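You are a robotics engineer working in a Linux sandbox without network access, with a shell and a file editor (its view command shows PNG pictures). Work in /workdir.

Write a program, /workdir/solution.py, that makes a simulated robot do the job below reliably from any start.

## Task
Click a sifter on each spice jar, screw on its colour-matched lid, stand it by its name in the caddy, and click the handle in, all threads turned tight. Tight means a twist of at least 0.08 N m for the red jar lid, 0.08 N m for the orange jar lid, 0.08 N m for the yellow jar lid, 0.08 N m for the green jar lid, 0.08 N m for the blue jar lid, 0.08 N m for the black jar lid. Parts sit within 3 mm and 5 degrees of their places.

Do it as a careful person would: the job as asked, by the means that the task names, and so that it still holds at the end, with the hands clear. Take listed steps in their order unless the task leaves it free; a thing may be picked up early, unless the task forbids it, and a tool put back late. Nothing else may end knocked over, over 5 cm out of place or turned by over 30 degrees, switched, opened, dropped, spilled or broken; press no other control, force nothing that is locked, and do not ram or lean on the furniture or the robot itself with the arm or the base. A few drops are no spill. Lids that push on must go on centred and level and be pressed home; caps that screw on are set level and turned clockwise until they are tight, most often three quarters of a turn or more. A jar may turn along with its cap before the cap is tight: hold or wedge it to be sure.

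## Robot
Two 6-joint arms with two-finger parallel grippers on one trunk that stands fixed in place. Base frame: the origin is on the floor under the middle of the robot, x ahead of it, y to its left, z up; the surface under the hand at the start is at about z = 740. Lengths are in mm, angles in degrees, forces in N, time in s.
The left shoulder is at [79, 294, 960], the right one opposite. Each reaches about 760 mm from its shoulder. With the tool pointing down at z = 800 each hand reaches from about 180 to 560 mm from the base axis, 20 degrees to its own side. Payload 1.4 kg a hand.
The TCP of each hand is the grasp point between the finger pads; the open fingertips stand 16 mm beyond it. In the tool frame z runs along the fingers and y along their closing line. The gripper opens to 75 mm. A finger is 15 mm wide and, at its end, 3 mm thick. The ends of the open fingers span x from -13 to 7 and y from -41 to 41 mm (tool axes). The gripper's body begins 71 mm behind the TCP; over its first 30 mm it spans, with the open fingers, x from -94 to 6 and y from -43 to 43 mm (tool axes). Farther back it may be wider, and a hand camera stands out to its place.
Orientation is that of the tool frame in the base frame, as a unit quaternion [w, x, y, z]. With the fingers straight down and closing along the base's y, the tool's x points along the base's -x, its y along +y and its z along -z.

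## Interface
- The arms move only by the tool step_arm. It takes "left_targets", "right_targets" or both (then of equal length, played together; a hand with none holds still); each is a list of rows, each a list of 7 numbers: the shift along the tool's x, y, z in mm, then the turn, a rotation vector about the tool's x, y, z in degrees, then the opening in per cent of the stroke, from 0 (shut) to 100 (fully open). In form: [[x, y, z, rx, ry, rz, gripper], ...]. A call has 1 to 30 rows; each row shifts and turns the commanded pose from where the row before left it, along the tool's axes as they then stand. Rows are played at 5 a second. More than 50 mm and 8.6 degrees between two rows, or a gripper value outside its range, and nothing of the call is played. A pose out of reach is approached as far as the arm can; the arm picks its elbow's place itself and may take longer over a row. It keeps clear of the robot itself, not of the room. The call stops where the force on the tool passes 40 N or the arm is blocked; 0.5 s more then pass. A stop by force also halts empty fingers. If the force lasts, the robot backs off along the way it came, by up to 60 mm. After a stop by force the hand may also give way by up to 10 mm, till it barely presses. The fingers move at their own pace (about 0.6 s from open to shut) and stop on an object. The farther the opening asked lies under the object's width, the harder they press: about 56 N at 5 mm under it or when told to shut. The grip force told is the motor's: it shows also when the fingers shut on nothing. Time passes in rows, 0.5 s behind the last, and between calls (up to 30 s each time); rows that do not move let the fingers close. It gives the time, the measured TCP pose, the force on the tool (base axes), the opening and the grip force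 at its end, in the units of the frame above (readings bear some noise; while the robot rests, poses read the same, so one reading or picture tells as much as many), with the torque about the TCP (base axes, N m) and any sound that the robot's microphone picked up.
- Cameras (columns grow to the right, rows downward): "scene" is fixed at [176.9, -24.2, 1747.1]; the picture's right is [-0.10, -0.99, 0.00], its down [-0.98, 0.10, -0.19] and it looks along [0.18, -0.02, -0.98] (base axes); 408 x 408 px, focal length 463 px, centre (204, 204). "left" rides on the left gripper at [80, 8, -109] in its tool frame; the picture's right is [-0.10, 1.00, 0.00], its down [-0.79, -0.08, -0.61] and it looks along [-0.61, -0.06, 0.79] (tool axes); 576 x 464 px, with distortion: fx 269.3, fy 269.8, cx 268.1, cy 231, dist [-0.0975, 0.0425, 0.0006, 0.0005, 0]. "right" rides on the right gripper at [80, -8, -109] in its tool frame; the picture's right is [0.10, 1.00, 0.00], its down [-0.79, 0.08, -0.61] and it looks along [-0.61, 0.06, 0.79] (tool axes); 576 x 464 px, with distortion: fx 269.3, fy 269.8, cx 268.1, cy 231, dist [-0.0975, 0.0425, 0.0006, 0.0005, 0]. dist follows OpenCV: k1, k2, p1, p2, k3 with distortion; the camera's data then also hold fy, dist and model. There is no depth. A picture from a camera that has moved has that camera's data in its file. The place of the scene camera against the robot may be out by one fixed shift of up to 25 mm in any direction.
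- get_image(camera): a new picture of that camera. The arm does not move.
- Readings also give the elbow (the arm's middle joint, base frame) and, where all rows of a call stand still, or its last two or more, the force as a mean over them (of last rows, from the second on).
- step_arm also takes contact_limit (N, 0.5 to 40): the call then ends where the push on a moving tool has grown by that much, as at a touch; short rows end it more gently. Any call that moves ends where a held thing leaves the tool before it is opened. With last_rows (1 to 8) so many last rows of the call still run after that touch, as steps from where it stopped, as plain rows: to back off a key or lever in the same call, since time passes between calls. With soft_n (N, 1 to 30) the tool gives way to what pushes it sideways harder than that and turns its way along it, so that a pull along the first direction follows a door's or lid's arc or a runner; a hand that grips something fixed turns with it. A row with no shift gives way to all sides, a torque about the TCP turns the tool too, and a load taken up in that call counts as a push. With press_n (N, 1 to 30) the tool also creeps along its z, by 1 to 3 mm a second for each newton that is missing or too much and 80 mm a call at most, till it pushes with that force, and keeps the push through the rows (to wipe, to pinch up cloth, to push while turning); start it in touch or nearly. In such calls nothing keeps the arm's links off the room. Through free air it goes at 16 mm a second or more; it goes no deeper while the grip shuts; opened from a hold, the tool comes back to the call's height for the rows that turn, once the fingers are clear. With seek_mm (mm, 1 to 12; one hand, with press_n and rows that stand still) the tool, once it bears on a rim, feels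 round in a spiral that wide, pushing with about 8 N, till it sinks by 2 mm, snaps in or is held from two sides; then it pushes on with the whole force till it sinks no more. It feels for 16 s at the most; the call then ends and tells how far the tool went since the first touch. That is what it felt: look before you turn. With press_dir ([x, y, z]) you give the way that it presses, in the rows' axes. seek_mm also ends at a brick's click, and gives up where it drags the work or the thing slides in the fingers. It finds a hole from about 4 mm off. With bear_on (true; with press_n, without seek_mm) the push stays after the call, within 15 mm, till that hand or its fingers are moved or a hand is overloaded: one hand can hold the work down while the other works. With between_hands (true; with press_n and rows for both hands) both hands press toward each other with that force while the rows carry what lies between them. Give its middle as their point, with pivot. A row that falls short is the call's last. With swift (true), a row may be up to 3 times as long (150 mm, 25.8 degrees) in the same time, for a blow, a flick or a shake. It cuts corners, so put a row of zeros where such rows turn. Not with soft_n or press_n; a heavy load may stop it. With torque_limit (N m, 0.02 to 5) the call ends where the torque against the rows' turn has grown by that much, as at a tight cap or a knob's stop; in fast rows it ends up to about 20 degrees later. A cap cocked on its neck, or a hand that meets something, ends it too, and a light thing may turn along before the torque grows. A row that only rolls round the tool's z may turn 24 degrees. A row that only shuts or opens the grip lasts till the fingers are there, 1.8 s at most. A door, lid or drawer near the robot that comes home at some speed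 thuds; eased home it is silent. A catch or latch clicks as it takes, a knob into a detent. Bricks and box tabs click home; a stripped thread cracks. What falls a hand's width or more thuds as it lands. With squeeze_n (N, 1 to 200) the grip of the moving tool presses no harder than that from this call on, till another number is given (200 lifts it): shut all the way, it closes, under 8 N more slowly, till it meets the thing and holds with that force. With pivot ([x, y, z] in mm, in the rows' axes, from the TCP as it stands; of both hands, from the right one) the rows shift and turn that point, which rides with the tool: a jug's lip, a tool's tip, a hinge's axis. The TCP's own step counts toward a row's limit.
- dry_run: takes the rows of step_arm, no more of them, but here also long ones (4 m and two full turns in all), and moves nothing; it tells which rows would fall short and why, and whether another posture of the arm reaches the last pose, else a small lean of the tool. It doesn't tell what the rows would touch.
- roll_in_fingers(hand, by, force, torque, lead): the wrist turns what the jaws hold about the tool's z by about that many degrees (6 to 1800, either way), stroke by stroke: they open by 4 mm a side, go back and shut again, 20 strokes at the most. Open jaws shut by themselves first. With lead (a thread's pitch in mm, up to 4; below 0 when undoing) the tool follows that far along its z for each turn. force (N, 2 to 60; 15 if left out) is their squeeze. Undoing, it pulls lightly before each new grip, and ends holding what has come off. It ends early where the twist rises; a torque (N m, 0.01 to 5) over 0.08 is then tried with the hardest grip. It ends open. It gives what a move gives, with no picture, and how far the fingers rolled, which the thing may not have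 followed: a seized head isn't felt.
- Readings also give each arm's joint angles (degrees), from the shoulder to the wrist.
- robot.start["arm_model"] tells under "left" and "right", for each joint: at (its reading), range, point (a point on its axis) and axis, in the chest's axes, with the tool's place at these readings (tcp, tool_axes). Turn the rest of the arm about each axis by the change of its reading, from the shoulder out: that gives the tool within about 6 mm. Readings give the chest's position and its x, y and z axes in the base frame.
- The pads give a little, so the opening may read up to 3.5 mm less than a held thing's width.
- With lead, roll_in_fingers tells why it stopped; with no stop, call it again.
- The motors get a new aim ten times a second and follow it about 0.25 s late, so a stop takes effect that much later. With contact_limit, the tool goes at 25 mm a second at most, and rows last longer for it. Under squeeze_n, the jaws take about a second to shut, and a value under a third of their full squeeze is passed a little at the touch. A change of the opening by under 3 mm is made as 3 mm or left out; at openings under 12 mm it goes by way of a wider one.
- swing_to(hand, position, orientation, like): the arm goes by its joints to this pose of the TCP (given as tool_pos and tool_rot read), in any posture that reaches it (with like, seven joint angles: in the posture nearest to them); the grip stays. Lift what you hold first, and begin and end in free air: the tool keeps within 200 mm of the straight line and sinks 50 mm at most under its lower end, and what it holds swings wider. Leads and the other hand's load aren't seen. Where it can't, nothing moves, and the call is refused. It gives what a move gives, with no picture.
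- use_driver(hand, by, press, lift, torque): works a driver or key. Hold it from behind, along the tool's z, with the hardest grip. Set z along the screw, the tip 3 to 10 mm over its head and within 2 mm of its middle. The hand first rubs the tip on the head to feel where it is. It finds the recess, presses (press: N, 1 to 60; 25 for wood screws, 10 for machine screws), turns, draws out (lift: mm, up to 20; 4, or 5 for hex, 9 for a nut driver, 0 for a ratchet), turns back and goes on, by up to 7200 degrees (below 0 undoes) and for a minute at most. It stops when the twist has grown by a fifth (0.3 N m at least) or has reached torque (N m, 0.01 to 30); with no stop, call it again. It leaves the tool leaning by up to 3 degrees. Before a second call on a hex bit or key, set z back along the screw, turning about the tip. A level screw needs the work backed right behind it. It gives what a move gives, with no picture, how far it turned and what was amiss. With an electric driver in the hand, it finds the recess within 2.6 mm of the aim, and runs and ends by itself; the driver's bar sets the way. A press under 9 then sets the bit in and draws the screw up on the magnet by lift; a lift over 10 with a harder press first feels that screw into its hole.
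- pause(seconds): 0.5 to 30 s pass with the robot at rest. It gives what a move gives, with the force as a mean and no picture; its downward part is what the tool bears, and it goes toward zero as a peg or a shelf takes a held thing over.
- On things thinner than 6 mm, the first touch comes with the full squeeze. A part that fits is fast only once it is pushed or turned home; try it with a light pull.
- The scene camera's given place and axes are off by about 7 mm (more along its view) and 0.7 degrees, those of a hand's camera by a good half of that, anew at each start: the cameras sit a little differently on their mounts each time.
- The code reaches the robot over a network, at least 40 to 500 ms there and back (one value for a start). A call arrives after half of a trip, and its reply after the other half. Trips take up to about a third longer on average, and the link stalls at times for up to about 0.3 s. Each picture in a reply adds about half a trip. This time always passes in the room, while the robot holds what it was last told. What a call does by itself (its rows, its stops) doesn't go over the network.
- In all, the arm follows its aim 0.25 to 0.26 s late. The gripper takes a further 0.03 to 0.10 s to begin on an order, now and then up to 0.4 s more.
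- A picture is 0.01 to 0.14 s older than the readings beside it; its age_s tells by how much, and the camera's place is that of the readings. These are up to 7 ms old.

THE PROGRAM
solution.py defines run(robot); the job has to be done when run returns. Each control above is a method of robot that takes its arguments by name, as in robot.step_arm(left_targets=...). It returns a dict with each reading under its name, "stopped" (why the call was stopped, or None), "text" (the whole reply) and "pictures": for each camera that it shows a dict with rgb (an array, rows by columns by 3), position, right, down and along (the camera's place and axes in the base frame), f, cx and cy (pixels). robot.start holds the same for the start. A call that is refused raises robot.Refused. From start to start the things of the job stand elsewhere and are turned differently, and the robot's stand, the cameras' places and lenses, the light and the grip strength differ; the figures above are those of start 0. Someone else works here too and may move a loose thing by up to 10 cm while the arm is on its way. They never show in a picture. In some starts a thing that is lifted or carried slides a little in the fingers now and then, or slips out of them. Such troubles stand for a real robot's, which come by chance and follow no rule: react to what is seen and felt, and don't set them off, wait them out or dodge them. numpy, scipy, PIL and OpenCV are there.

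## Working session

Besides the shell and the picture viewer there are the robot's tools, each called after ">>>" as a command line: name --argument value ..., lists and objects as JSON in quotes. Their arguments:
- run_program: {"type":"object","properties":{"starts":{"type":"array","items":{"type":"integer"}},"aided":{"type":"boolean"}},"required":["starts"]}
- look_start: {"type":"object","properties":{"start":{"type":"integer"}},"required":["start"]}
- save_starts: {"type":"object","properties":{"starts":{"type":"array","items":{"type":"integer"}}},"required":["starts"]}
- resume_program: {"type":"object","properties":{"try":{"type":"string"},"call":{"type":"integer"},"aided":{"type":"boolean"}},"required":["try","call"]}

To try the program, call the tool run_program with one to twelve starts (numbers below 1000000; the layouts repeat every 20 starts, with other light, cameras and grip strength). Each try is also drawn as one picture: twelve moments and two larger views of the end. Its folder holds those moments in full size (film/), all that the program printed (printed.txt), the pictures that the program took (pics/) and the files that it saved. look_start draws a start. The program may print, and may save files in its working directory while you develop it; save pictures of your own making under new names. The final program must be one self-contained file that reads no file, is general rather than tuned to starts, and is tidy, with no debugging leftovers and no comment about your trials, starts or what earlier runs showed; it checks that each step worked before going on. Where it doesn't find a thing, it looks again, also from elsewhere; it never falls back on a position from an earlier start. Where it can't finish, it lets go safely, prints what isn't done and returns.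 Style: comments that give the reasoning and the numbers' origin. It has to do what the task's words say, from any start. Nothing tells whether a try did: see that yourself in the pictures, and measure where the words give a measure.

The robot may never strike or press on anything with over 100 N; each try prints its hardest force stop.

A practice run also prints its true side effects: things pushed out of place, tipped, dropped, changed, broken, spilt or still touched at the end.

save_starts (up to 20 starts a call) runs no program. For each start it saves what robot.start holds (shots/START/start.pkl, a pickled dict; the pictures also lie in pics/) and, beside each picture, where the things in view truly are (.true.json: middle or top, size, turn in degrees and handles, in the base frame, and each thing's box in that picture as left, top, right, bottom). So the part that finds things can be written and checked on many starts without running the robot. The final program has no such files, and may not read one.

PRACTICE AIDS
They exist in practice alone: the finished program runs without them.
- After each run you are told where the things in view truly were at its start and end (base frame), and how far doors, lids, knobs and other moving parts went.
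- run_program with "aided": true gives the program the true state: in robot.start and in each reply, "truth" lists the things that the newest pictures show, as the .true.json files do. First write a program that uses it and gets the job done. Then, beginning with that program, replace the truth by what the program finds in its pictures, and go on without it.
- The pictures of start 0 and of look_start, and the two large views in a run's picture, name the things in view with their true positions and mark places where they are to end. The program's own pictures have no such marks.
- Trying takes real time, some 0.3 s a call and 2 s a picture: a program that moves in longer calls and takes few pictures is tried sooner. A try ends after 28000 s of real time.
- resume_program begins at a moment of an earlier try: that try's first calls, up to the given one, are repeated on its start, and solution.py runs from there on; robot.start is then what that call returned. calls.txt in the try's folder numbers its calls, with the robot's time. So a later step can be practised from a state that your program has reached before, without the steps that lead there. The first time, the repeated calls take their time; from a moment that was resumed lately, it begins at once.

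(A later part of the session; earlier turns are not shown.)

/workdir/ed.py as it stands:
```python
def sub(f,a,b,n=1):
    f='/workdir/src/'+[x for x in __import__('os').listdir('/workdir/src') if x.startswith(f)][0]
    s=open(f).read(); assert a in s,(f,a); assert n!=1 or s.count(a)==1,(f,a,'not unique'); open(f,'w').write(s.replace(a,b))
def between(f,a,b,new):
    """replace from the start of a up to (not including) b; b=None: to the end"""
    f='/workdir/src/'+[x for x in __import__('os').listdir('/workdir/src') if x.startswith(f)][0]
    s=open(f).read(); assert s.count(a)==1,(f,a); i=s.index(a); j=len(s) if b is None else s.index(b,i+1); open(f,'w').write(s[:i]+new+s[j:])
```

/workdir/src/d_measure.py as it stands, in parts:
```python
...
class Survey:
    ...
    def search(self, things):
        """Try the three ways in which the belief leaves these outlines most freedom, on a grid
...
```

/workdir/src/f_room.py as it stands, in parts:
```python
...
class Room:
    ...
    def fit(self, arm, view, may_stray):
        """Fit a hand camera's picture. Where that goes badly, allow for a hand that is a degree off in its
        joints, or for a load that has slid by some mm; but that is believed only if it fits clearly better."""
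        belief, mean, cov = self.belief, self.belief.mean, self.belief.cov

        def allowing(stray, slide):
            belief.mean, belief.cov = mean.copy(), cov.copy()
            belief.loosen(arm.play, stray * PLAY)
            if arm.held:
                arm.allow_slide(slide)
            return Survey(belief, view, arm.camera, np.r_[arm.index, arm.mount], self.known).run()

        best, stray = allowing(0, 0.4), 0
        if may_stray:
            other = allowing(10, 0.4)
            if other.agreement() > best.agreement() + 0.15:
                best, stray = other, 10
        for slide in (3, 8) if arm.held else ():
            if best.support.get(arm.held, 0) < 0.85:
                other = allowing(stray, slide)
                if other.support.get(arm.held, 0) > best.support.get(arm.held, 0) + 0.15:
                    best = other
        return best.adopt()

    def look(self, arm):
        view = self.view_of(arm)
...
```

View /workdir/v/a.png

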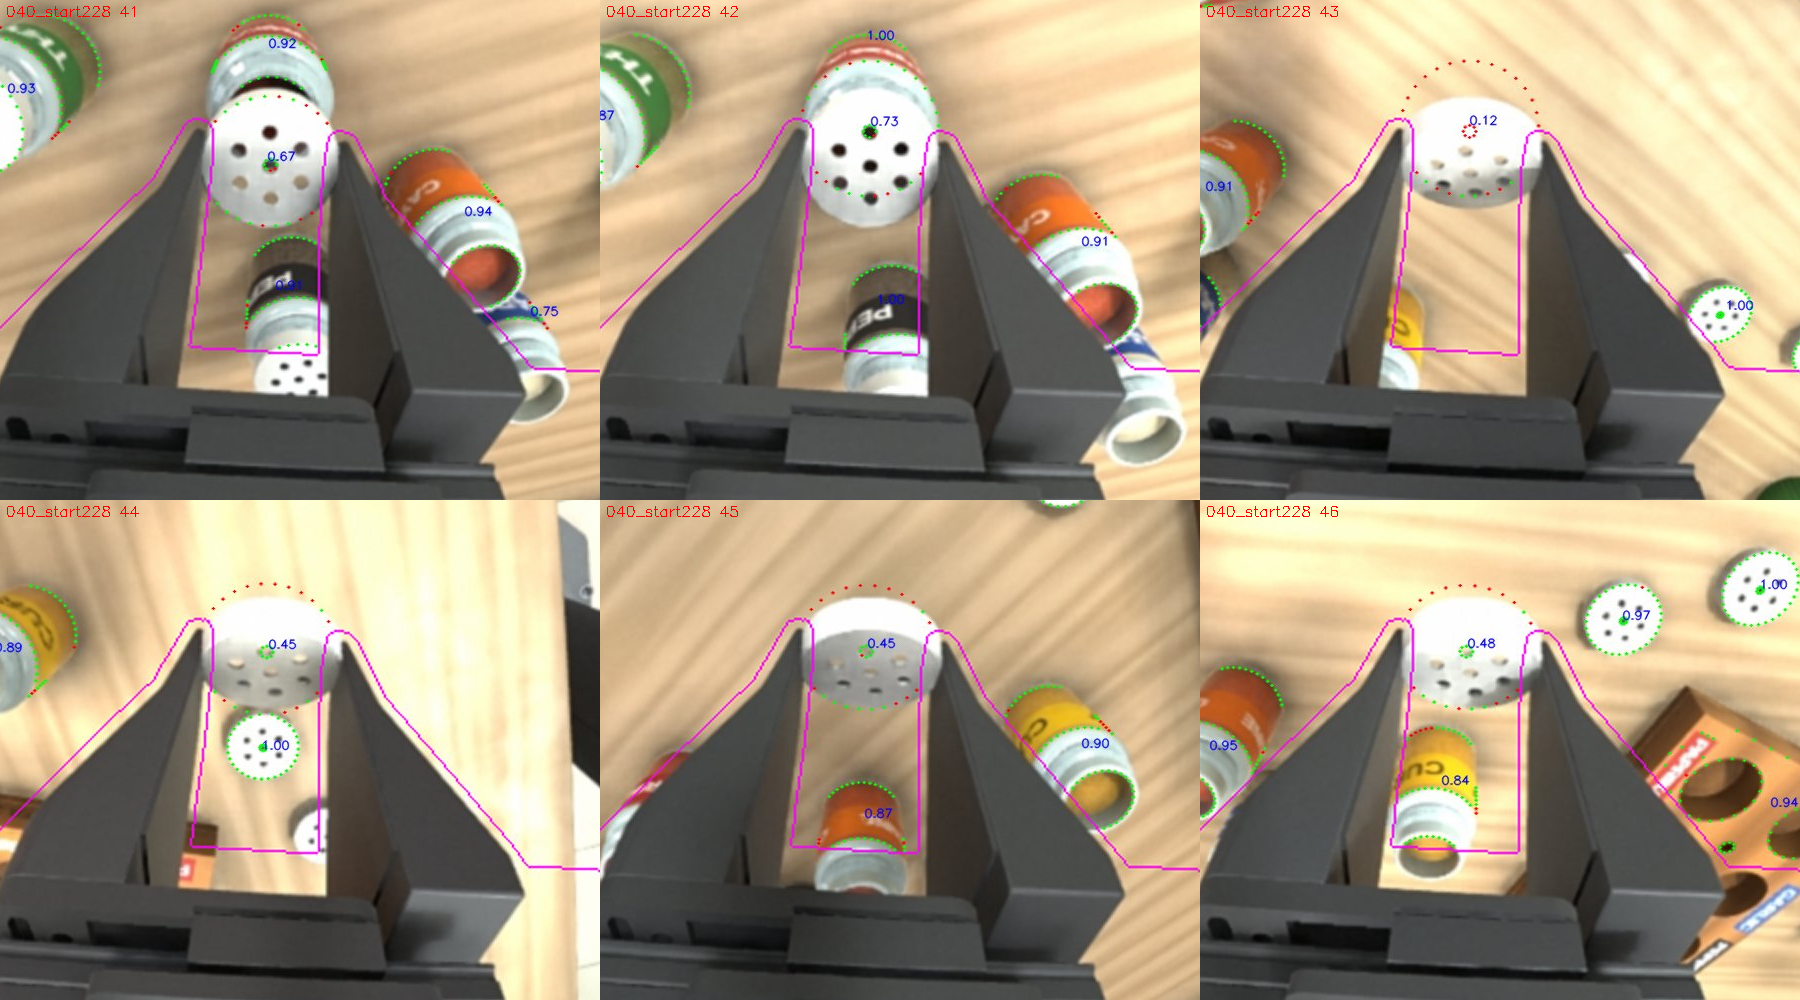

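```bash
cd /workdir && cat > t59.py <<'E'
import glob,re,numpy as np
for f in sorted(glob.glob('runs/0[234][0-9]_*/log.txt')):
    if int(f[5:8])<27: continue
    L=open(f).read().split('\n'); what=''
    for i,l in enumerate(L):
        m=re.search(r'\] pick \w (.*?) -?\d',l)
        if m: what=m.group(1)
        if 'fit_handle' in l: what='handle'
        m=re.search(r'pic (\d+) .*held (\S+) d\[(.*?)\]',l)
        if m:
            d=np.array(m.group(3).split(),float)
            if np.linalg.norm(d[:3])>2.2 and 'jar' not in what:
                nxt=[re.sub(r'\s+',' ',x[x.index(']')+1:])[:60] for x in L[i+1:i+9] if 'PRINT' in x or 'held' in x or 'sank' in x][:2]
                print(f[5:-8],m.group(1),what,m.group(2),d,nxt)
E
python t59.py; grep -n "def allow_slide" -A12 src/c_arm.py; grep -n "def sifter_outlines" -A16 src/d_measure.py; sed -n 95,140p src/d_measure.py
```

```text
027_start84 140 handle 0.88 [ 0.2  5.5  4.4 -2.7  0.2  0.3] [' pic 141 left n=6 sup=0.84 dhand [ 1.7 1.6 -1.2] held 0.83 d', ' pic 142 left n=6 sup=0.82 dhand [-1.4 -1.8 0. ] held 0.79 d']
027_start87 155 handle 0.88 [-0.4  1.6 -2.  -1.   0.3  0.4] [' pic 156 left n=5 sup=0.89 dhand [-0.1 -0.4 0.4] held 0.83 d', ' pic 157 left n=4 sup=0.94 dhand [-0.5 -0.7 -0.1] held 0.84 ']
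032_start201 91 orange lid 0.94 [-2.8  0.1 -1.1  0.1 -0.3 -0.1] [' pic 92 left n=3 sup=0.97 dhand [-0. -0. 0.2] held 0.94 d[-0']
032_start202 47 sifter 0.97 [ 4.7  0.2  2.2  0.  -2.1  0. ] [' pic 48 right n=6 sup=0.94 dhand [-0.2 0.1 0.1] held 1.00 d[', ' sank [0.8 0. 1.7] z=74.4']
032_start204 44 sifter 0.88 [ 2.5  0.  -3.  -0.   4.2 -0. ] [' pic 45 right n=5 sup=0.95 dhand [-0.3 0.1 -0.3] held 0.88 d', ' sank [-1.5 0.5 9.3] z=82.5']
032_start204 100 black lid 1.00 [-1.9 -0.2  1.9 -0.  -1.  -0. ] [' pic 101 left n=1 sup=1.00 dhand [-0.3 0.2 -0.3] held 1.00 d']
032_start204 195 handle 0.78 [ 1.2 -3.9 -2.3  2.   1.1 -0.3] [' sank [ 4.2 -2.9 7.3] z=29.1', ' pic 196 left n=6 sup=0.88 dhand [ 0.1 -0.1 -0.1] held 0.87 ']
032_start204 196 handle 0.87 [ 0.8 -1.8 -1.6  0.9  0.7 -0.2] [' sank [ 1.2 -2.6 2.3] z=23.4', ' sank [ 1.3 -2. 2.1] z=11.1']
032_start205 62 blue lid 0.94 [-3.7 -0.2 -2.9  0.2 -0.3 -0.2] []
032_start205 71 red lid 0.94 [-2.2  0.2 -1.5 -0.3 -0.3  0.2] [' pic 72 left n=6 sup=0.88 dhand [0.2 0. 0.4] held 0.94 d[-0.']
032_start205 161 handle 0.79 [-0.8  1.4 -1.8 -0.8  0.3  0.5] [' pic 162 right n=5 sup=0.92 dhand [ 0.6 -1.4 0.4] held 0.73 ', ' pic 163 right n=5 sup=0.91 dhand [0. 0.5 0. ] held 0.72 d[-']
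032_start213 71 yellow lid 1.00 [ 0.1  0.1 -4.2 -0.  -0.7 -0. ] [' pic 72 right n=5 sup=0.94 dhand [ 0.1 -0.3 -0.1] held 1.00 ', ' sank [ 0.6 -1.1 0.3] z=67.0']
032_start216 53 sifter 0.89 [ 4.3  0.2 -0.5 -0.  -2.6 -0. ] [' pic 54 right n=4 sup=0.93 dhand [-0.2 -0.2 -0.1] held 0.96 ', ' sank [1.2 0.2 8.1] z=80.5']
032_start216 104 blue lid 0.93 [-3.   0.2  0.7 -0.  -1.1  0. ] [' pic 105 right n=5 sup=0.91 dhand [-0.2 0.1 0.2] held 0.97 d', ' sank [-0.2 0.5 0.1] z=67.2']
040_start223 159 handle 0.84 [ 0.6  2.8  1.3 -1.3 -0.   0.4] [' pic 160 left n=5 sup=0.87 dhand [-0.4 -0.3 -1.1] held 0.70 ', ' pic 161 left n=5 sup=0.82 dhand [ 0.4 0.6 -0.2] held 0.67 d']
040_start224 168 handle 0.87 [-1.2  2.8 -3.2 -1.7  0.4  0.4] [' pic 169 left n=6 sup=0.82 dhand [1.5 1.3 0.1] held 0.81 d[ ', ' pic 170 left n=6 sup=0.84 dhand [-0.7 -0.7 -0.3] held 0.76 ']
040_start225 60 blue lid 0.84 [-3.4 -0.1 -1.6  0.1 -0.4 -0.1] [' pic 61 left n=4 sup=0.88 dhand [ 0.2 -0.1 0.9] held 1.00 d[']
040_start227 85 blue lid 0.93 [-0.2 -0.3 -3.   0.  -0.7 -0. ] [' pic 86 left n=1 sup=1.00 dhand [-0.8 1.4 -0.7] held 1.00 d[', " PRINT Setback: the red lid isn't to be seen in its place."]
040_start227 103 red lid 0.97 [ 1.6 -0.2 -3.9  0.   0.7  0. ] [' pic 104 left n=1 sup=1.00 dhand [0. 0. 0.] held 1.00 d[ 0.1']
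040_start227 109 orange lid 0.97 [ 2.1 -0.  -3.8  0.   1.5 -0. ] [' pic 110 left n=3 sup=0.97 dhand [ 0.7 -0.6 1. ] held 0.97 d']
040_start227 176 handle 0.91 [-0.6  1.  -1.9 -0.5  0.1  0.1] [' pic 177 left n=4 sup=0.93 dhand [ 0.4 0.5 -1.1] held 0.93 d', ' pic 178 left n=4 sup=0.92 dhand [-0.5 -0.4 -0.8] held 0.94 ']
040_start228 42 sifter 0.73 [ 5.6 -0.9  6.3 -0.  -5.4 -0. ] [' sank [-0.3 -0.3 1.1] z=78.5', " PRINT Setback: the sifter didn't click on the red jar."]
040_start228 44 sifter 0.45 [-5.7 -0.2 -1.3 -0.1  1.  -0. ] [" PRINT Setback: the sifter doesn't lie in the fingers as it ", ' pic 45 right n=5 sup=0.99 dhand [ 0.3 0. -0.3] held 0.45 d[']
040_start228 45 sifter 0.45 [ 2.8 -0.2 -1.4 -0.1 10.1 -0. ] [" PRINT Setback: the sifter doesn't lie in the fingers as it ", ' pic 46 right n=11 sup=0.95 dhand [-0.1 -0.1 -0.2] held 0.48']
040_start228 46 sifter 0.48 [ 1.5 -0.  -1.9 -0.2  2.2 -0. ] [" PRINT Setback: the sifter doesn't lie in the fingers as it "]
040_start228 159 handle 0.85 [-1.   2.1 -2.5 -1.4  0.1  0.8] [' pic 160 left n=4 sup=0.92 dhand [-1.1 -1.1 0.1] held 0.86 d', ' pic 161 left n=3 sup=0.87 dhand [-0.3 -0.5 -0.3] held 0.82 ']
040_start229 56 sifter 0.89 [ 3.2  0.2 -0.7 -0.  -1.9 -0. ] [' pic 57 right n=5 sup=0.90 dhand [ 0. -0.4 -0. ] held 0.96 d', ' sank [ 2.3 -1.2 7.3] z=79.9']
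040_start229 87 black lid 0.84 [-3.8 -0.1 -2.  -0.  -0.6  0. ] [' pic 88 right n=5 sup=0.96 dhand [ 0.5 -0.2 0.2] held 0.97 d']
040_start229 172 handle 0.87 [-0.4 -3.1 -1.1  1.5 -0.3 -0.1] [' pic 173 left n=6 sup=0.89 dhand [-0.2 -0.6 0. ] held 0.70 d', ' pic 174 left n=6 sup=0.89 dhand [ 0.3 -0. 0.7] held 0.64 d[']
040_start78 63 sifter 1.00 [ 2.2 -0.1  1.4 -0.  -0.3 -0. ] [' sank [1.1 0.5 7.2] z=81.6', ' pic 64 right n=6 sup=0.87 dhand [ 0. 0.1 -0.3] held 0.96 d[']
040_start78 210 handle 0.66 [ 0.5  2.2  0.2 -0.9  0.2  0.3] [' pic 212 left n=4 sup=0.89 dhand [-0.9 -0.4 -1.3] held 0.83 ', ' pic 213 left n=5 sup=0.90 dhand [-0.3 -0. -0.4] held 0.74 d']
286:    def allow_slide(self, mm):
287-        """Between flat pads a load can slide and turn in their plane only; the handle's round bar can also roll."""
288-        held, is_handle = self.held, self.held.kind == "handle"
289-        self.belief.loosen(held.index, mm * np.array([0.7, 0.05, 0.7, 0.05, 0.05, 0.05]))
290-        held.may_turn([0, 1, 0], BITE, mm * (0.3 if is_handle else 1.0))
291-        held.may_turn(held.local()[:3, 0], BITE, mm * is_handle)
292-
293-    def open_to(self, width):
294-        """Takes effect with the next rows."""
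295-        self.opening = float(np.clip(100 * width / STROKE, 0, 100))
296-
297-    def grip(self, width, **options):
298-        self.open_to(width)
73:def sifter_outlines(z):
74-    return [arc(18.8, z, 32), arc(1.7, z, 8)]
75-
76-
77-def lid_outlines(z, eye):
78-    toward, near = facing(eye)
79-    found = flanks(eye, [0, 0, z - LID_H + 2], [0, 0, z - 2], 22.8, 4)
80-    if near > 0.6:
81-        found += [arc(22.6, z - LID_H, 14, toward, 0.8 * near)]
82-    if eye[2] > z:
83-        return found + [arc(22.6, z - 0.2, 28, toward + np.pi, np.pi - near)]
84-    return found + [arc(22.6, z - 0.2, 14, toward, 0.8 * near)]
85-
86-
87-def jar_outlines(jar, eye):
88-    toward, near = facing(eye)
89-    found = flanks(eye, [0, 0, 29], [0, 0, 52], 22.4, 7)      # along the label
        return found + lid_outlines(lid_height(jar.turned) + LID_H, eye)
    if eye[2] < JAR_H + np.hypot(*eye[:2]) / 4:     # seen from the side, its mouth doesn't show
        return found + flanks(eye, [0, 0, 8], [0, 0, 26], 22.0, 5) or [arc(22.0, 0, 16)]    # or only its foot
    return found + (sifter_outlines(SIFTED_H) if jar.top else [arc(14.35, JAR_H, 32, inside=DARKER)])


def outlines(thing, eye):
    """The edges that a thing shows toward eye (given in its own frame)."""
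    if thing.fallen:
        return [(carry(FALLEN, points), out @ FALLEN[:3, :3].T, way @ FALLEN[:3, :3].T, inside)
                for points, out, way, inside in jar_outlines(thing, carry(inverse(FALLEN), eye))]
    if thing.kind == "fingers":
        found = []
        for side, (edge, out) in itertools.product((-1, 1), ((FINGER_SLANT, -1), (FINGER_BACK, 1))):
            edge = (edge + [0, thing.holder.width / 2, 0]) * [1, side, 1]
            pieces = [segment(a, b, [0, side * out, 0], 5) for a, b in zip(edge, edge[1:])]
            found.append((*(np.vstack([piece[i] for piece in pieces]) for i in range(3)), DARKER))
        return found
    if thing.kind == "sifter":
        return sifter_outlines(SIFTER_H)
    if thing.kind == "lid":
        return lid_outlines(LID_H, eye)
    if thing.kind == "jar":
        return jar_outlines(thing, eye)
    if thing.kind == "caddy":
        z = CADDY_SIZE[2]
        found = [rectangle(CADDY_SIZE, z, count=10)]
        for x, y in WELLS.values():
            found += [arc(WELL_R, z, 20, centre=(x, y), inside=DARKER),
                      rectangle(LABEL_SIZE, z, (x, np.sign(y) * LABEL_Y), 3)]
        return found + [arc(4.5, z, 8, centre=(x, 0), inside=DARKER) for x in (-LEG_X, LEG_X)]
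    if thing.kind == "stand":
        # Seen at a slant, its near sides' lower edges could pass for their upper ones, so they belong to it.
        points, out, way, inside = rectangle(STAND_SIZE, 0, count=4)
        near = ((eye - points) * out).sum(1) > eye[2] / 2
        return [rectangle(STAND_SIZE, STAND_SIZE[2], count=8), (points[near], out[near], way[near], inside)]
    found = flanks(eye, [-17, 0, GRIP_Z], [17, 0, GRIP_Z], GRIP_R, 8)
    for x in (-LEG_X, LEG_X):
        found += flanks(eye, [x, 0, 4], [x, 0, GRIP_Z - 24], LEG_R, 20)
        found += [arc(LEG_R, 2.5, 4, np.arctan2(-eye[1], x - eye[0]), 0.6, (x, 0))]     # its rounded end
    return found


def lid_height(turned):
    return max(CAPPED_H - LID_H, LID_RESTS - THREAD_PITCH * turned / 360)
```

```bash
cd /workdir && sed -n 1,94p src/d_measure.py; sed -n 140,390p src/d_measure.py
```

```text
# --------------------------------------------------------------------------
# The things' shapes, as measured in close pictures (mm, from the underside)
# --------------------------------------------------------------------------

SIFTER_R, SIFTER_H = 19.0, 9.0
LID_R, LID_H = 23.0, 22.0
JAR_H, SIFTED_H, CAPPED_H = 80.0, 81.3, 84.0    # a jar: bare, with its sifter, with its lid tight
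SIFTER_RESTS, LID_RESTS = 73.0, 67.0    # their undersides when laid on a jar, before the click or turn
THREAD_PITCH = 4.0                      # so a lid comes down on its seat after 450 degrees
FALLEN_SIZE = np.array([84.0, 46.0, 46.0])
FALLEN = frame([-40, 0, 22.5], [0, 90, 0])      # a fallen jar's foot and axis, from the table under its middle
CADDY_SIZE = np.array([204.0, 160.0, 30.0])
WELL_R, WELL_FLOOR = 23.3, 8.0
# Where each spice's name stands in the caddy; a name's label has the colour of its jar's label and lid.
WELLS = {"green": (-66, 36), "blue": (0, 36), "black": (66, 36),            # thyme, garlic, pepper
         "red": (-66, -36), "orange": (0, -36), "yellow": (66, -36)}        # paprika, cayenne, curry
LABEL_Y, LABEL_SIZE = 69.3, np.array([52.0, 15.0])
STAND_SIZE, STAND_FLOOR = np.array([96.0, 52.0, 22.0]), 4.0
GRIP_Z, GRIP_R, GRIP_LENGTH, LEG_X, LEG_R = 135.5, 8.9, 42.0, 33.0, 3.9     # the handle
HANDLE_RESTS, HANDLE_FLOOR = 9.0, 7.0   # its legs' ends in the caddy, before and after the click

# A finger's two edges as its hand's camera sees them: tool x, y beyond the pad, z.
FINGER_SLANT = np.array([[5.4, 0, 16.1], [-5.3, 0, 15.4], [-17.5, 0.3, 3.7], [-30.5, 1.0, -11.4],
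                         [-46.5, 2.4, -27.0]])
FINGER_BACK = np.array([[5.2, 3.3, 14.1], [5.3, 5.3, 2.8], [5.1, 7.8, -10.8], [4.9, 17.1, -32.5],
                        [5.9, 24.3, -52.5]])

DARKER, EITHER, BRIGHTER = -1, 0, 1     # the inside of an outline against its outside


def arc(radius, z, count, middle=0.0, half=np.pi, centre=(0, 0), inside=EITHER):
    """Part of a level circle: points, the way out of the outline, and its contrast."""
    angles = middle + half * ((np.arange(count) + 0.5) * 2 / count - 1)
    out = np.c_[np.cos(angles), np.sin(angles), np.zeros(count)]
    return out * radius + [*centre, z], out, np.cross(UP, out), inside


def segment(start, end, out, count, inside=EITHER):
    start, end = np.asarray(start, float), np.asarray(end, float)
    share = (np.arange(count)[:, None] + 0.5) / count
    way = (end - start) / np.linalg.norm(end - start)
    return start + share * (end - start), np.tile(out, (count, 1)), np.tile(way, (count, 1)), inside


def flanks(eye, start, end, radius, count):
    """The two sides of a rod, as seen from eye."""
    start, end = np.asarray(start, float), np.asarray(end, float)
    axis = (end - start) / np.linalg.norm(end - start)
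    sight = eye - start - axis * ((eye - start) @ axis)
    distance = np.linalg.norm(sight)
    if distance < 1.5 * radius:
        return []
    sight, near = sight / distance, radius / distance
    outs = [near * sight + side * np.sqrt(1 - near ** 2) * np.cross(axis, sight) for side in (-1, 1)]
    sides = [segment(start + radius * out, end + radius * out, out, count) for out in outs]
    return [(*(np.vstack([a, b]) for a, b in zip(sides[0][:3], sides[1][:3])), EITHER)]


def rectangle(size, z, centre=(0, 0), count=5):
    corners = np.array([[1, 1], [-1, 1], [-1, -1], [1, -1], [1, 1]]) * size[:2] / 2 + centre
    sides = [segment([*(0.9 * a + 0.1 * b), z], [*(0.1 * a + 0.9 * b), z], out, count)
             for a, b, out in zip(corners, corners[1:], ([0, 1, 0], [-1, 0, 0], [0, -1, 0], [1, 0, 0]))]
    return (*(np.vstack([side[i] for side in sides]) for i in range(3)), EITHER)


def facing(eye):
    """The middle and the half width (radians) of the side that a jar or lid turns toward eye."""
    return np.arctan2(eye[1], eye[0]), np.arccos(min(1.0, LID_R / max(np.hypot(*eye[:2]), 1.0)))


def sifter_outlines(z):
    return [arc(18.8, z, 32), arc(1.7, z, 8)]


def lid_outlines(z, eye):
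    toward, near = facing(eye)
    found = flanks(eye, [0, 0, z - LID_H + 2], [0, 0, z - 2], 22.8, 4)
    if near > 0.6:
        found += [arc(22.6, z - LID_H, 14, toward, 0.8 * near)]
    if eye[2] > z:
        return found + [arc(22.6, z - 0.2, 28, toward + np.pi, np.pi - near)]
    return found + [arc(22.6, z - 0.2, 14, toward, 0.8 * near)]


def jar_outlines(jar, eye):
    toward, near = facing(eye)
    found = flanks(eye, [0, 0, 29], [0, 0, 52], 22.4, 7)      # along the label
    if near > 1.0:
        # The spice ends sharply against the glass, but garlic is too pale: its label serves.
        for z in (28.5, 52.5) if jar.colour == "blue" else (5.2, 56.0):
            found += [arc(22.4, z, 14, toward, 0.7 * near)]
    if jar.top == "lid":


def height_of(thing):
    if thing.fallen:
        return FALLEN_SIZE[2]
    if thing.kind == "jar":
        return {None: JAR_H, "sifter": SIFTED_H, "lid": lid_height(thing.turned) + LID_H}[thing.top]
    return {"sifter": SIFTER_H, "lid": LID_H, "caddy": CADDY_SIZE[2], "stand": STAND_SIZE[2],
            "handle": GRIP_Z + GRIP_R}[thing.kind]


def behind_drum(eye, points, radius, height):
    """Which points an upright cylinder on the origin hides from eye."""
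    sight = eye - points
    a = (sight[:, :2] ** 2).sum(1) + 1e-9
    b = (sight[:, :2] * points[:, :2]).sum(1)
    span = np.sqrt(np.maximum(b * b - a * ((points[:, :2] ** 2).sum(1) - radius ** 2), 0))
    ends = np.sort((np.array([[0], [height]]) - points[:, 2]) / (sight[:, 2] + 1e-9), 0)
    return np.maximum((-b - span) / a, ends[0]).clip(0) < np.minimum((-b + span) / a, ends[1]).clip(None, 1)


def behind_box(eye, points, size):
    with np.errstate(divide="ignore", invalid="ignore"):
        low = (size * [-0.5, -0.5, 0] - points) / (eye - points)
        high = (size * [0.5, 0.5, 1] - points) / (eye - points)
    return np.maximum(np.minimum(low, high).max(1), 0) < np.minimum(np.maximum(low, high).min(1), 1)


def hides(thing, eye, points):
    back = inverse(thing.pose())
    eye, points = carry(back, eye), carry(back, points)
    if thing.kind in ("caddy", "stand"):
        return behind_box(eye, points, CADDY_SIZE if thing.kind == "caddy" else STAND_SIZE)
    if thing.kind == "handle":      # slimmer by 0.3 mm, so that it doesn't hide its own outline
        end = np.array([-GRIP_LENGTH / 2, 0, GRIP_Z])
        hidden = behind_drum((eye - end)[::-1], (points - end)[:, ::-1], GRIP_R - 0.3, GRIP_LENGTH)
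        for foot in np.array([[-LEG_X, 0, 0], [LEG_X, 0, 0]]) + UP * 4:
            hidden |= behind_drum(eye - foot, points - foot, LEG_R - 0.3, GRIP_Z - 4)
        return hidden
    if thing.fallen:
        return behind_box(eye, points, FALLEN_SIZE)
    return behind_drum(eye, points, SIFTER_R + 1 if thing.kind == "sifter" else LID_R + 1, height_of(thing))


def hide_hand(view, arm):
    pose = arm.pose()
    tip = np.vstack([FINGER_SLANT[:4], FINGER_BACK[:3], [[5.4, 3, 16.1]]])
    root = np.vstack([FINGER_SLANT[3:], FINGER_BACK[2:], [[-75, 6, -50], [6, 6, -62], [6, 28, -62]]])
    for side, part in itertools.product((-1, 1), (tip, root)):
        view.hide(carry(pose, (part + [0, arm.width / 2, 0]) * [1, side, 1]), 3)
    view.hide(carry(pose, list(itertools.product((-94, 8), (-66, 66), (-60, -130)))), 3)


# --------------------------------------------------------------------------
# Measuring: fit the outlines to a picture's edges and update the belief
# --------------------------------------------------------------------------

def enough(thing):
    """The share of its outline that has to lie on edges for a thing to count as seen. In a wrong place it is
    a quarter at most; the handle's bright legs mirror what is round them, so half of theirs may not show."""
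    return 0.35 if thing.kind == "handle" else 0.5


class Trace:
    """The visible outline points of one thing in one view."""

    def __init__(self, view, thing, others):
        self.thing = thing
        pose = thing.pose()
        parts = outlines(thing, carry(inverse(pose), view.eye))
        local, out, way = (np.vstack([part[i] for part in parts]) for i in range(3))
        part = np.concatenate([np.full(len(p[0]), i) for i, p in enumerate(parts)])
        inside = np.concatenate([np.full(len(p[0]), p[3]) for p in parts])
        points = carry(pose, local)
        pixels = view.project(points)
        tangent = view.project(carry(pose, local + 0.1 * way)) - pixels
        normal = tangent[:, ::-1] * [1, -1] / (np.linalg.norm(tangent, axis=1, keepdims=True) + 1e-9)
        normal *= np.sign(((view.project(carry(pose, local + 0.1 * out)) - pixels) * normal).sum(1))[:, None]
        keep = view.shows(pixels) & view.faces(points)
        for other in others:
            if (other is not thing or thing.kind == "handle") and keep.any():
                keep &= ~hides(other, view.eye, points)
        self.share = keep.mean()
        self.local, self.normal, self.part, self.inside = local[keep], normal[keep], part[keep], inside[keep]

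    def __len__(self):
        return len(self.local)

    def thinned(self, step):
        self.local, self.normal, self.part, self.inside = (
            values[::step] for values in (self.local, self.normal, self.part, self.inside))
        return self

    def points(self):
        return carry(self.thing.pose(), self.local)

    def contrast(self, view, pixels, step, image=None):
        """Colour step across the outline, were it at these pixels (any leading axes)."""
        change = view.sample(pixels - step * self.normal, image) - view.sample(pixels + step * self.normal, image)
        return np.linalg.norm(change, axis=-1) * (change.sum(-1) * self.inside >= 0)

    def edges(self, view, reach):
        """Offsets along the normals to the best edge within reach pixels, and which are sound."""
        pixels = view.project(self.points())
        offsets = np.arange(-reach - 0.5, reach + 0.6, 0.5)
        profile = self.contrast(view, pixels + offsets[:, None, None] * self.normal, 0.5)
        peaks = (profile[1:-1] >= profile[2:]) & (profile[1:-1] > profile[:-2])
        merit = peaks * profile[1:-1] * np.exp(-0.5 * (offsets[1:-1, None] / reach) ** 2)
        best, each = merit.argmax(0) + 1, np.arange(len(self))
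        low, top, high = (profile[best + i, each] for i in (-1, 0, 1))
        offset = offsets[best] + 0.25 * (low - high) / np.minimum(low - 2 * top + high, -1e-6)
        # Grain and wood figure stay under some 8 grey levels a pixel.
        return offset, (merit.max(0) > 0) & (top > 9)


class Survey:
    """Fits things to one view. camera_of gives the camera's pose from the belief's values;
    things are all that may stand in the way."""

    def __init__(self, belief, view, camera_of, camera_index, things):
        self.belief, self.view, self.things = belief, view, things
        self.camera_of, self.camera_index = camera_of, camera_index
        self.support = {}       # thing: share of its visible outline that lies on an edge
        self.visible = {}       # thing: share of its outline that is in sight
        self.outcome = None     # the belief's mean and covariance after the fit
        self.blurred = {}

    def traces(self, things):
        self.view.pose = self.camera_of(self.belief.mean)
        traces = [Trace(self.view, thing, self.things) for thing in things]
        return [trace for trace in traces if len(trace) >= 12]

    def pixel_slopes(self, trace, camera_slopes):
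        """How the trace's pixels move with each of the belief's values: points x 2 x values."""
        points, thing = trace.points(), trace.thing
        pixels = self.view.project(points)
        push = np.stack([self.view.project(points + 0.01 * axis) - pixels for axis in np.eye(3)], -1) / 0.01

        def by_twist(centre):
            return np.concatenate([push, np.radians(np.cross((points - centre)[:, None], push))], -1)

        return (by_twist(thing.at) @ self.belief.slopes(thing.pose, thing.depends_on)
                - by_twist(self.view.eye) @ camera_slopes)

    def merits(self, trace, shifts, blur):
        """How well the outline lies on edges after each of these shifts (pixels) of its points."""
        if blur not in self.blurred:
            self.blurred[blur] = cv2.GaussianBlur(self.view.smooth, (0, 0), 0.5 * blur)
        pixels = self.view.project(trace.points()) + shifts
        contrast = trace.contrast(self.view, pixels, 0.7 * blur, self.blurred[blur]) * self.view.shows(pixels)
        return np.sqrt(np.minimum(contrast, 70)).sum(1)

    def search(self, things):
        """Try the three ways in which the belief leaves these outlines most freedom, on a grid
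        over three deviations, and go to where they fit the picture best."""
        traces = [trace.thinned(3 if len(things) > 2 else 1) for trace in self.traces(things)]
        if not traces:
            return
        camera_slopes = self.belief.slopes(self.camera_of, self.camera_index)
        slopes = [self.pixel_slopes(trace, camera_slopes) for trace in traces]
        flat = np.vstack([s.reshape(-1, s.shape[-1]) for s in slopes])
        gain = self.belief.cov @ flat.T
        power, ways = np.linalg.eigh(flat @ gain)
        power, ways = np.maximum(power[::-1][:3], 1e-9), ways[:, ::-1][:, :3]
        spread = np.sqrt(2 * power / len(flat))         # pixels, root mean square
        pitch = max(1.0, (spread.prod() / 25) ** (1 / 3), spread[0] / 10)
        axes = [np.arange(-np.ceil(3 * s / pitch), np.ceil(3 * s / pitch) + 1) * pitch / s
                if s > 0.4 * pitch else [0.0] for s in spread]
        grid = np.array([g for g in itertools.product(*axes) if np.linalg.norm(g) < 3.6])
        changes = gain @ ways / np.sqrt(power)
        merit = sum(self.merits(trace, np.einsum("pav,gv->gpa", slope @ changes, grid), pitch)
                    for trace, slope in zip(traces, slopes))
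        self.belief.mean = self.belief.mean + changes @ grid[np.argmax(merit * (1 - 0.005 * (grid ** 2).sum(1)))]

    def align(self, things, prior, most):
        """Slide each outline by itself to its best fit, by so many pixels at most, and move the
        belief to where most of them agree."""
        cov, rows, shifts = self.belief.cov, [], []
        camera_slopes = self.belief.slopes(self.camera_of, self.camera_index)
        for trace in self.traces(things):
            slope = self.pixel_slopes(trace, camera_slopes).mean(0)
            reach = int(min(most, 3 * np.sqrt(np.trace(slope @ cov @ slope.T)) + 1))
            grid = np.array(list(itertools.product(range(-reach, reach + 1), repeat=2)), float)
            merit = self.merits(trace, grid[:, None], 1.5) * (1 - 0.05 * (grid ** 2).sum(1) / reach ** 2)
            rows.append(slope)
            shifts.append(grid[merit.argmax()] + slope @ (self.belief.mean - prior))
        if rows:
            rows, shifts = np.vstack(rows), np.concatenate(shifts)
            noise = np.full(len(shifts), 2.0)
            for _ in range(5):
                change = cov @ rows.T @ np.linalg.solve(rows @ cov @ rows.T + np.diag(noise), shifts)
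                noise = 0.5 + np.repeat(((shifts - rows @ change) ** 2).reshape(-1, 2).sum(1), 2)
            self.belief.mean = prior + change

    def refine(self, things, prior, reach):
        """One Gauss-Newton step; returns the information that the edges give."""
        count = len(prior)
        information, pull = np.zeros((count, count)), np.zeros(count)
        traces = self.traces(things)
        camera_slopes = self.belief.slopes(self.camera_of, self.camera_index)
        for trace in traces:
            offset, sound = trace.edges(self.view, reach)
            self.support[trace.thing] = np.mean(sound & (np.abs(offset) < 0.9))
            self.visible[trace.thing] = trace.share
            if (self.support[trace.thing] if reach <= 2 else sound.mean()) < 0.8 * enough(trace.thing):
                continue
            slopes = np.einsum("pav,pa->pv", self.pixel_slopes(trace, camera_slopes), trace.normal)
            # Edges are good to 0.3 px each; glare swells or shrinks a whole outline by
            # about as much, and shading shifts it by half of that.
            noise = np.diag(0.3 ** 2 * (1 + (offset / (0.3 * reach)) ** 2) ** 2 + 1e6 * ~sound)
            noise += (trace.part[:, None] == trace.part) * (0.3 ** 2 + 0.15 ** 2 * trace.normal @ trace.normal.T)
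            weighted = np.linalg.solve(noise, slopes).T
            information += weighted @ slopes
            pull += weighted @ (offset * sound + slopes @ (self.belief.mean - prior))
        cov = self.belief.cov
        self.belief.mean = prior + np.linalg.solve(np.eye(count) + cov @ information, cov @ pull)
        return information

    def run(self, subjects=None):
        belief = self.belief
        prior, prior_cov = belief.mean.copy(), belief.cov
        things = [trace.thing for trace in self.traces(subjects or self.things)]
        for in_hand in (False, True):
            self.search([thing for thing in things if isinstance(thing.holder, Arm) == in_hand])
        for most in (12, 5):
            self.align(things, prior, most)
        for reach in (4, 3, 2, 2):
            information = self.refine(things, prior, reach)
        cov = np.linalg.solve(np.eye(len(prior)) + prior_cov @ information, prior_cov)
        self.outcome = belief.mean, (cov + cov.T) / 2
        return self.adopt()

    def adopt(self):
        self.belief.mean, self.belief.cov = (values.copy() for values in self.outcome)
        self.view.pose = self.camera_of(self.belief.mean)
        return self

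    def agreement(self):
        """How well the picture shows what stands in the room, on the whole."""
        shares = [share for thing, share in self.support.items()
                  if self.visible[thing] > 0.4 and not isinstance(thing.holder, Arm)]
        return np.median(shares) if shares else 1.0

    def sees(self, thing):
        """What sits in a thing hides much of it, but vouches for it."""
        return any(share >= enough(seen) for seen, share in self.support.items() if thing in (seen, seen.holder))

    def misses(self, thing):
        return self.visible.get(thing, 0) > 0.5 and self.support[thing] < 0.8 * enough(thing) and not self.sees(thing)
```

```bash
cd /workdir && export OMP_NUM_THREADS=1 && python - <<'E'
from ed import *
sub('f_','''        for slide in (3, 8) if arm.held else ():
            if best.support.get(arm.held, 0) < 0.85:
                other = allowing(stray, slide)
                if other.support.get(arm.held, 0) > best.support.get(arm.held, 0) + 0.15:
                    best = other
''','''        for slide in (3, 8) if arm.held else ():
            share = best.support.get(arm.held, 0)
            if share < 0.85:
                other = allowing(stray, slide)
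                # A sifter that is taken to be off by one of its holes still fits up to three quarters.
                if other.support.get(arm.held, 0) > max(share + 0.15, 0.8 * (arm.held.kind == "sifter")):
                    best = other
''')
E
sed -n 472,660p runs/040_start78/log.txt | grep -v "settled\|sank\|bear" | sed 's/\.0,/,/g; s/\.0\]/]/g; s/  */ /g; s/ cpu.*//' | cut -c1-150 | awk 'NR<=14 || NR>36'
```

```text
[629|1252] pick R blue jar 35 11.8
[631|1255] pic 128 right n=5 sup=0.94 dhand [-0.1 0.2 -0. ]
[634|1260] clasped w=44.6 local [41. 0. 67.2]
[634|1260] insert R caddy 30.0 8.0
[634|1260] PRACTICE drop blue jar row 8
[636|1265] PRINT Setback: practice drop.
[638|1268] overview
[640|1272] pic 129 scene n=8 sup=0.95 MISSED blue jar
[642|1277] pic 130 right n=5 sup=0.88 dhand [ 0.2 -0.2 0.2] MOVED blue jar[193.2 287.8 16. ] FALLEN blue jar 0.73@51
[642|1277] LANDED blue jar ('fallen', array([698., 155., 756.]), 23) truth ([436, -160, 762], 90)
[642|1277] --- next (plan 0.3s)
[642|1277] stand_in_well black jar R 28 -15.0 30.3
[642|1277] pick R black jar 28 -15.0
[644|1284] pic 131 right n=2 sup=0.90 dhand [-0.2 0. 0.1] FALLEN blue jar -1.00@51
[691|1364] PRACTICE drop yellow jar row 7
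[693|1369] PRINT Setback: practice drop.
[695|1372] overview
[697|1376] pic 142 scene n=7 sup=0.94 MOVED yellow jar[ -1.8 -76.7 0. ] FALLEN blue jar 0.18@50 MISSED blue jar
[700|1384] RETAKE
[701|1384] pic 144 left n=1 sup=0.26 dhand [-4.5 1.7 -4. ] FALLEN blue jar 0.26@50 MISSED blue jar
[701|1384] PRINT The blue jar can't be found.
[701|1384] LANDED yellow jar ('upright', array([ 438., -109., 740.]), 0) truth ([452, -111, 780], 0)
[701|1384] --- next (plan 0.0s)
[701|1384] comb_table
[701|1384] overview
[703|1391] pic 145 scene n=6 sup=0.97
[706|1400] pic 146 left n=2 sup=0.91 dhand [-0.2 -0.5 0.1]
[710|1416] pic 147 right n=3 sup=0.90 dhand [-0.1 0.1 -0.1]
[712|1424] pic 148 right n=0 sup=0.00 dhand [0. 0. 0.]
[714|1429] pic 149 right n=0 sup=0.00 dhand [0. 0. 0.]
[716|1433] pic 150 right n=1 sup=0.86 dhand [0. 0.1 0.2]
[719|1445] pic 151 left n=6 sup=0.78 dhand [-0.5 0.6 -1.2]
[722|1453] RETAKE
[723|1453] pic 153 left n=2 sup=0.96 dhand [ 0.4 -0.2 0.1]
[723|1453] --- next (plan 0.0s)
[723|1453] comb_table
[723|1453] overview
[725|1462] pic 154 scene n=6 sup=0.95
[727|1468] pic 155 left n=3 sup=0.94 dhand [ 0.3 -0.5 0.1]
[730|1482] pic 156 right n=4 sup=0.82 dhand [0.1 0.2 0. ]
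[732|1486] pic 157 right n=1 sup=0.93 dhand [-0. 0.5 0. ]
[734|1492] pic 158 right n=0 sup=0.00 dhand [0. 0. 0.]
[736|1498] pic 159 right n=3 sup=0.88 dhand [-0.1 -0.6 -0.4]
[740|1512] RETAKE
[741|1512] pic 161 left n=3 sup=0.88 dhand [-6.2 1.4 -4.5]
[744|1520] RETAKE
[745|1520] pic 163 left n=2 sup=0.91 dhand [ 0.2 0.4 -0.1]
[745|1520] --- next (plan 0.2s)
[745|1520] stand_in_well yellow jar R 0 27.0 135.4
[745|1520] pick R yellow jar 0 27.0
[748|1529] pic 164 right n=3 sup=0.76 dhand [ 0.3 -0.2 -0. ] new 1 FALLEN blue jar 0.76@150
[752|1537] clasped w=44.4 local [-1.8 -0. 80.1]
[752|1537] insert R caddy 30.0 8.0
[754|1543] pic 165 right n=7 sup=0.87 dhand [ 0.1 -0.3 -0.7] held 0.80 d[ 0.1 -0.5 0.2 0.3 0.3 0. ] FALLEN blue jar 0.69@151
[756|1546] pic 166 right n=6 sup=0.87 dhand [-0.5 0.8 0.3] held 0.87 d[-0.3 -0.1 0.3 0.1 -0.1 0. ] FALLEN blue jar 0.86@151
[758|1548] pic 167 right n=5 sup=0.86 dhand [-0.1 -0.3 0.1] held 0.93 d[ 1.1 -0.1 0.1 0.1 0.9 0. ] FALLEN blue jar 0.72@151
[768|1564] pic 168 right n=5 sup=0.88 dhand [-0.1 0.1 -0.7] FALLEN blue jar 0.85@151
[768|1564] --- next (plan 1.3s)
[768|1564] lay_anew blue jar R -100 164 [ 402.3 -394.9 770.2]
[768|1564] pick R blue jar -100 164
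[771|1574] pic 169 right n=6 sup=0.89 dhand [-0.6 -0.1 -0.3] FALLEN blue jar 0.86@151
[773|1576] pic 170 right n=4 sup=0.90 dhand [-0.1 -0.3 0.1] FALLEN blue jar 0.87@151
[777|1582] clasped w=44.2 local [-19.1 -0. 5.1]
[777|1582] lay_down R [ 402.3 -394.9 770.2]
[781|1594] overview
[783|1599] pic 171 scene n=7 sup=0.94 MOVED blue jar[-33.2 -22.1 0. ] FALLEN blue jar 0.98@-149
[783|1599] LANDED blue jar ('fallen', array([ 385., -411., 740.]), 0) truth ([400, -416, 762], 90)
[783|1599] --- next (plan 0.4s)
[783|1599] shift blue jar [ 288. -408. 740.] 
[783|1599] pick R blue jar -40 180
[785|1605] pic 172 right n=6 sup=0.82 dhand [-0.1 -0.1 0.1] FALLEN blue jar 0.90@-149
[787|1607] pic 173 right n=3 sup=0.73 dhand [0.3 0.9 0.1] FALLEN blue jar 0.93@-149
[790|1613] clasped w=44.2 local [-48.3 0. 64. ]
[790|1613] set_down R [ 288. -408. 740.] -85.3
[792|1616] PRINT Setback: the right arm stopped in row 9 (right hand): the held thing left the tool.
[794|1618] overview
[796|1623] pic 174 scene n=7 sup=0.94 MISSED blue jar
[798|1627] pic 175 right n=3 sup=0.89 dhand [ 0.2 -0.2 0.4] MISSED blue jar
[800|1634] pic 176 right n=3 sup=0.91 dhand [-0. -0.1 0. ] MOVED blue jar[-106.4 4.7 -0. ] FALLEN blue jar 0.73@139
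[800|1634] LANDED blue jar ('fallen', array([ 315., -387., 740.]), 0) truth ([330, -390, 762], 90)
[800|1634] --- next (plan 1.1s)
[800|1634] lay_anew blue jar R -80 180 [ 366.7 -389.5 769.9]
[800|1634] pick R blue jar -80 180
[802|1641] pic 177 right n=2 sup=0.93 dhand [-0.1 0.5 -0. ] FALLEN blue jar 0.95@139
[804|1643] pic 178 right n=2 sup=0.87 dhand [0.1 0.4 0.1] FALLEN blue jar 0.85@139
[807|1648] clasped w=43.7 local [-45.4 0. 16.5]
[807|1648] lay_down R [ 366.7 -389.5 769.9]
[809|1651] PRINT Setback: the right arm stopped in row 7 (right hand): the held thing left the tool.
[811|1654] overview
[813|1656] pic 179 scene n=7 sup=0.94 MISSED blue jar
[815|1660] pic 180 right n=3 sup=0.90 dhand [-0.3 -0.6 -0. ] MOVED blue jar[-39.6 32. -0. ] FALLEN blue jar 0.90@140
[815|1660] LANDED blue jar ('fallen', array([ 308., -382., 740.]), 0) truth ([323, -386, 763], 90)
[815|1660] --- next (plan 1.1s)
[815|1660] lay_anew blue jar R -120 172 [ 381.9 -408. 769.9]
[815|1660] pick R blue jar -120 172
[817|1664] pic 181 right n=3 sup=0.90 dhand [ 0. -0.1 -0.1] FALLEN blue jar 0.79@140
[819|1666] pic 182 right n=3 sup=0.92 dhand [-0. -0.2 0.1] FALLEN blue jar 0.88@140
[822|1671] clasped w=44.2 local [-40.2 -0. -15.2]
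[822|1671] lay_down R [ 381.9 -408. 769.9]
[826|1683] overview
[828|1687] pic 183 scene n=7 sup=0.94 MOVED blue jar[-38.3 -10.7 0. ] FALLEN blue jar 0.81@-159
[828|1687] LANDED blue jar ('fallen', array([ 381., -397., 740.]), 0) truth ([400, -411, 762], 90)
[828|1687] --- next (plan 0.5s)
[828|1687] shift blue jar [ 264. -432. 740.] 
[828|1687] pick R blue jar -45 164
[830|1693] pic 184 right n=6 sup=0.89 dhand [-0. -0.1 -0.1] MOVED blue jar[ 4.8 -10.7 -0. ] FALLEN blue jar 0.87@-151
[832|1696] pic 185 right n=4 sup=0.67 dhand [0.2 0. 0.3] FALLEN blue jar 0.89@-151
[835|1701] clasped w=44.9 local [-54.9 0. 59.6]
[835|1701] set_down R [ 264. -432. 740.] -102.9
[838|1710] pic 186 right n=1 sup=1.00 dhand [-0.1 -0.2 -0. ] held 1.00 d[ 0.2 -0. -0.2 0. 0.1 0. ]
[840|1713] pic 187 right n=2 sup=0.92 dhand [0.2 0.9 0.3] held 0.94 d[ 0.2 0. -0.2 -0. 0.1 -0. ]
[844|1719] pic 188 right n=2 sup=0.90 dhand [-0.2 -0.2 -0.2]
[844|1719] --- next (plan 0.2s)
[844|1719] stand_in_well blue jar R 40 -82.9 75.6
[844|1719] pick R blue jar 40 -82.9
[846|1725] pic 189 right n=1 sup=0.89 dhand [ 0.3 0.4 -0.1]
[849|1730] clasped w=44.4 local [45.9 0. 65.1]
[849|1730] insert R caddy 30.0 8.0
[849|1730] PRACTICE drop blue jar row 8
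[851|1732] PRINT Setback: the right arm stopped in row 6 (right hand): the held thing left the tool.
[853|1735] overview
[855|1738] pic 190 scene n=7 sup=0.95
[855|1738] LANDED blue jar ('upright', array([ 264., -432., 740.]), 0) truth ([278, -435, 780], 0)
[855|1738] --- next (plan 0.2s)
[855|1738] stand_in_well blue jar R 40 -82.9 75.6
[855|1738] pick R blue jar 40 -82.9
[857|1742] pic 191 right n=1 sup=0.91 dhand [-0. 0.2 -0. ]
[862|1749] clasped w=44.4 local [46.3 -0. 64.6]
[862|1749] insert R caddy 30.0 8.0
[862|1749] PRACTICE drop blue jar row 9
[864|1754] PRINT Setback: practice drop.
[866|1757] overview
[868|1759] pic 192 scene n=7 sup=0.95 MOVED blue jar[-29.9 -4.4 0. ]
[868|1759] LANDED blue jar ('upright', array([ 269., -431., 740.]), 0) truth ([284, -435, 780], 0)
[868|1759] --- next (plan 0.2s)
[868|1759] stand_in_well blue jar R 40 -82.0 -4.4
[868|1759] pick R blue jar 40 -82.0
[870|1764] pic 193 right n=1 sup=0.93 dhand [0.1 0.1 0. ]
[874|1770] clasped w=44.4 local [46.9 -0. 64.6]
[874|1770] insert R caddy 30.0 8.0
[877|1778] pic 194 right n=5 sup=0.92 dhand [0.2 0.4 0.3] held 0.92 d[-0.4 0. -0.2 -0. -0.1 0. ]
[879|1780] pic 195 right n=5 sup=0.89 dhand [ 1.7 -2.2 -0. ] held 0.95 d[ 0. -0. -0. -0. -0.1 0. ]
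```

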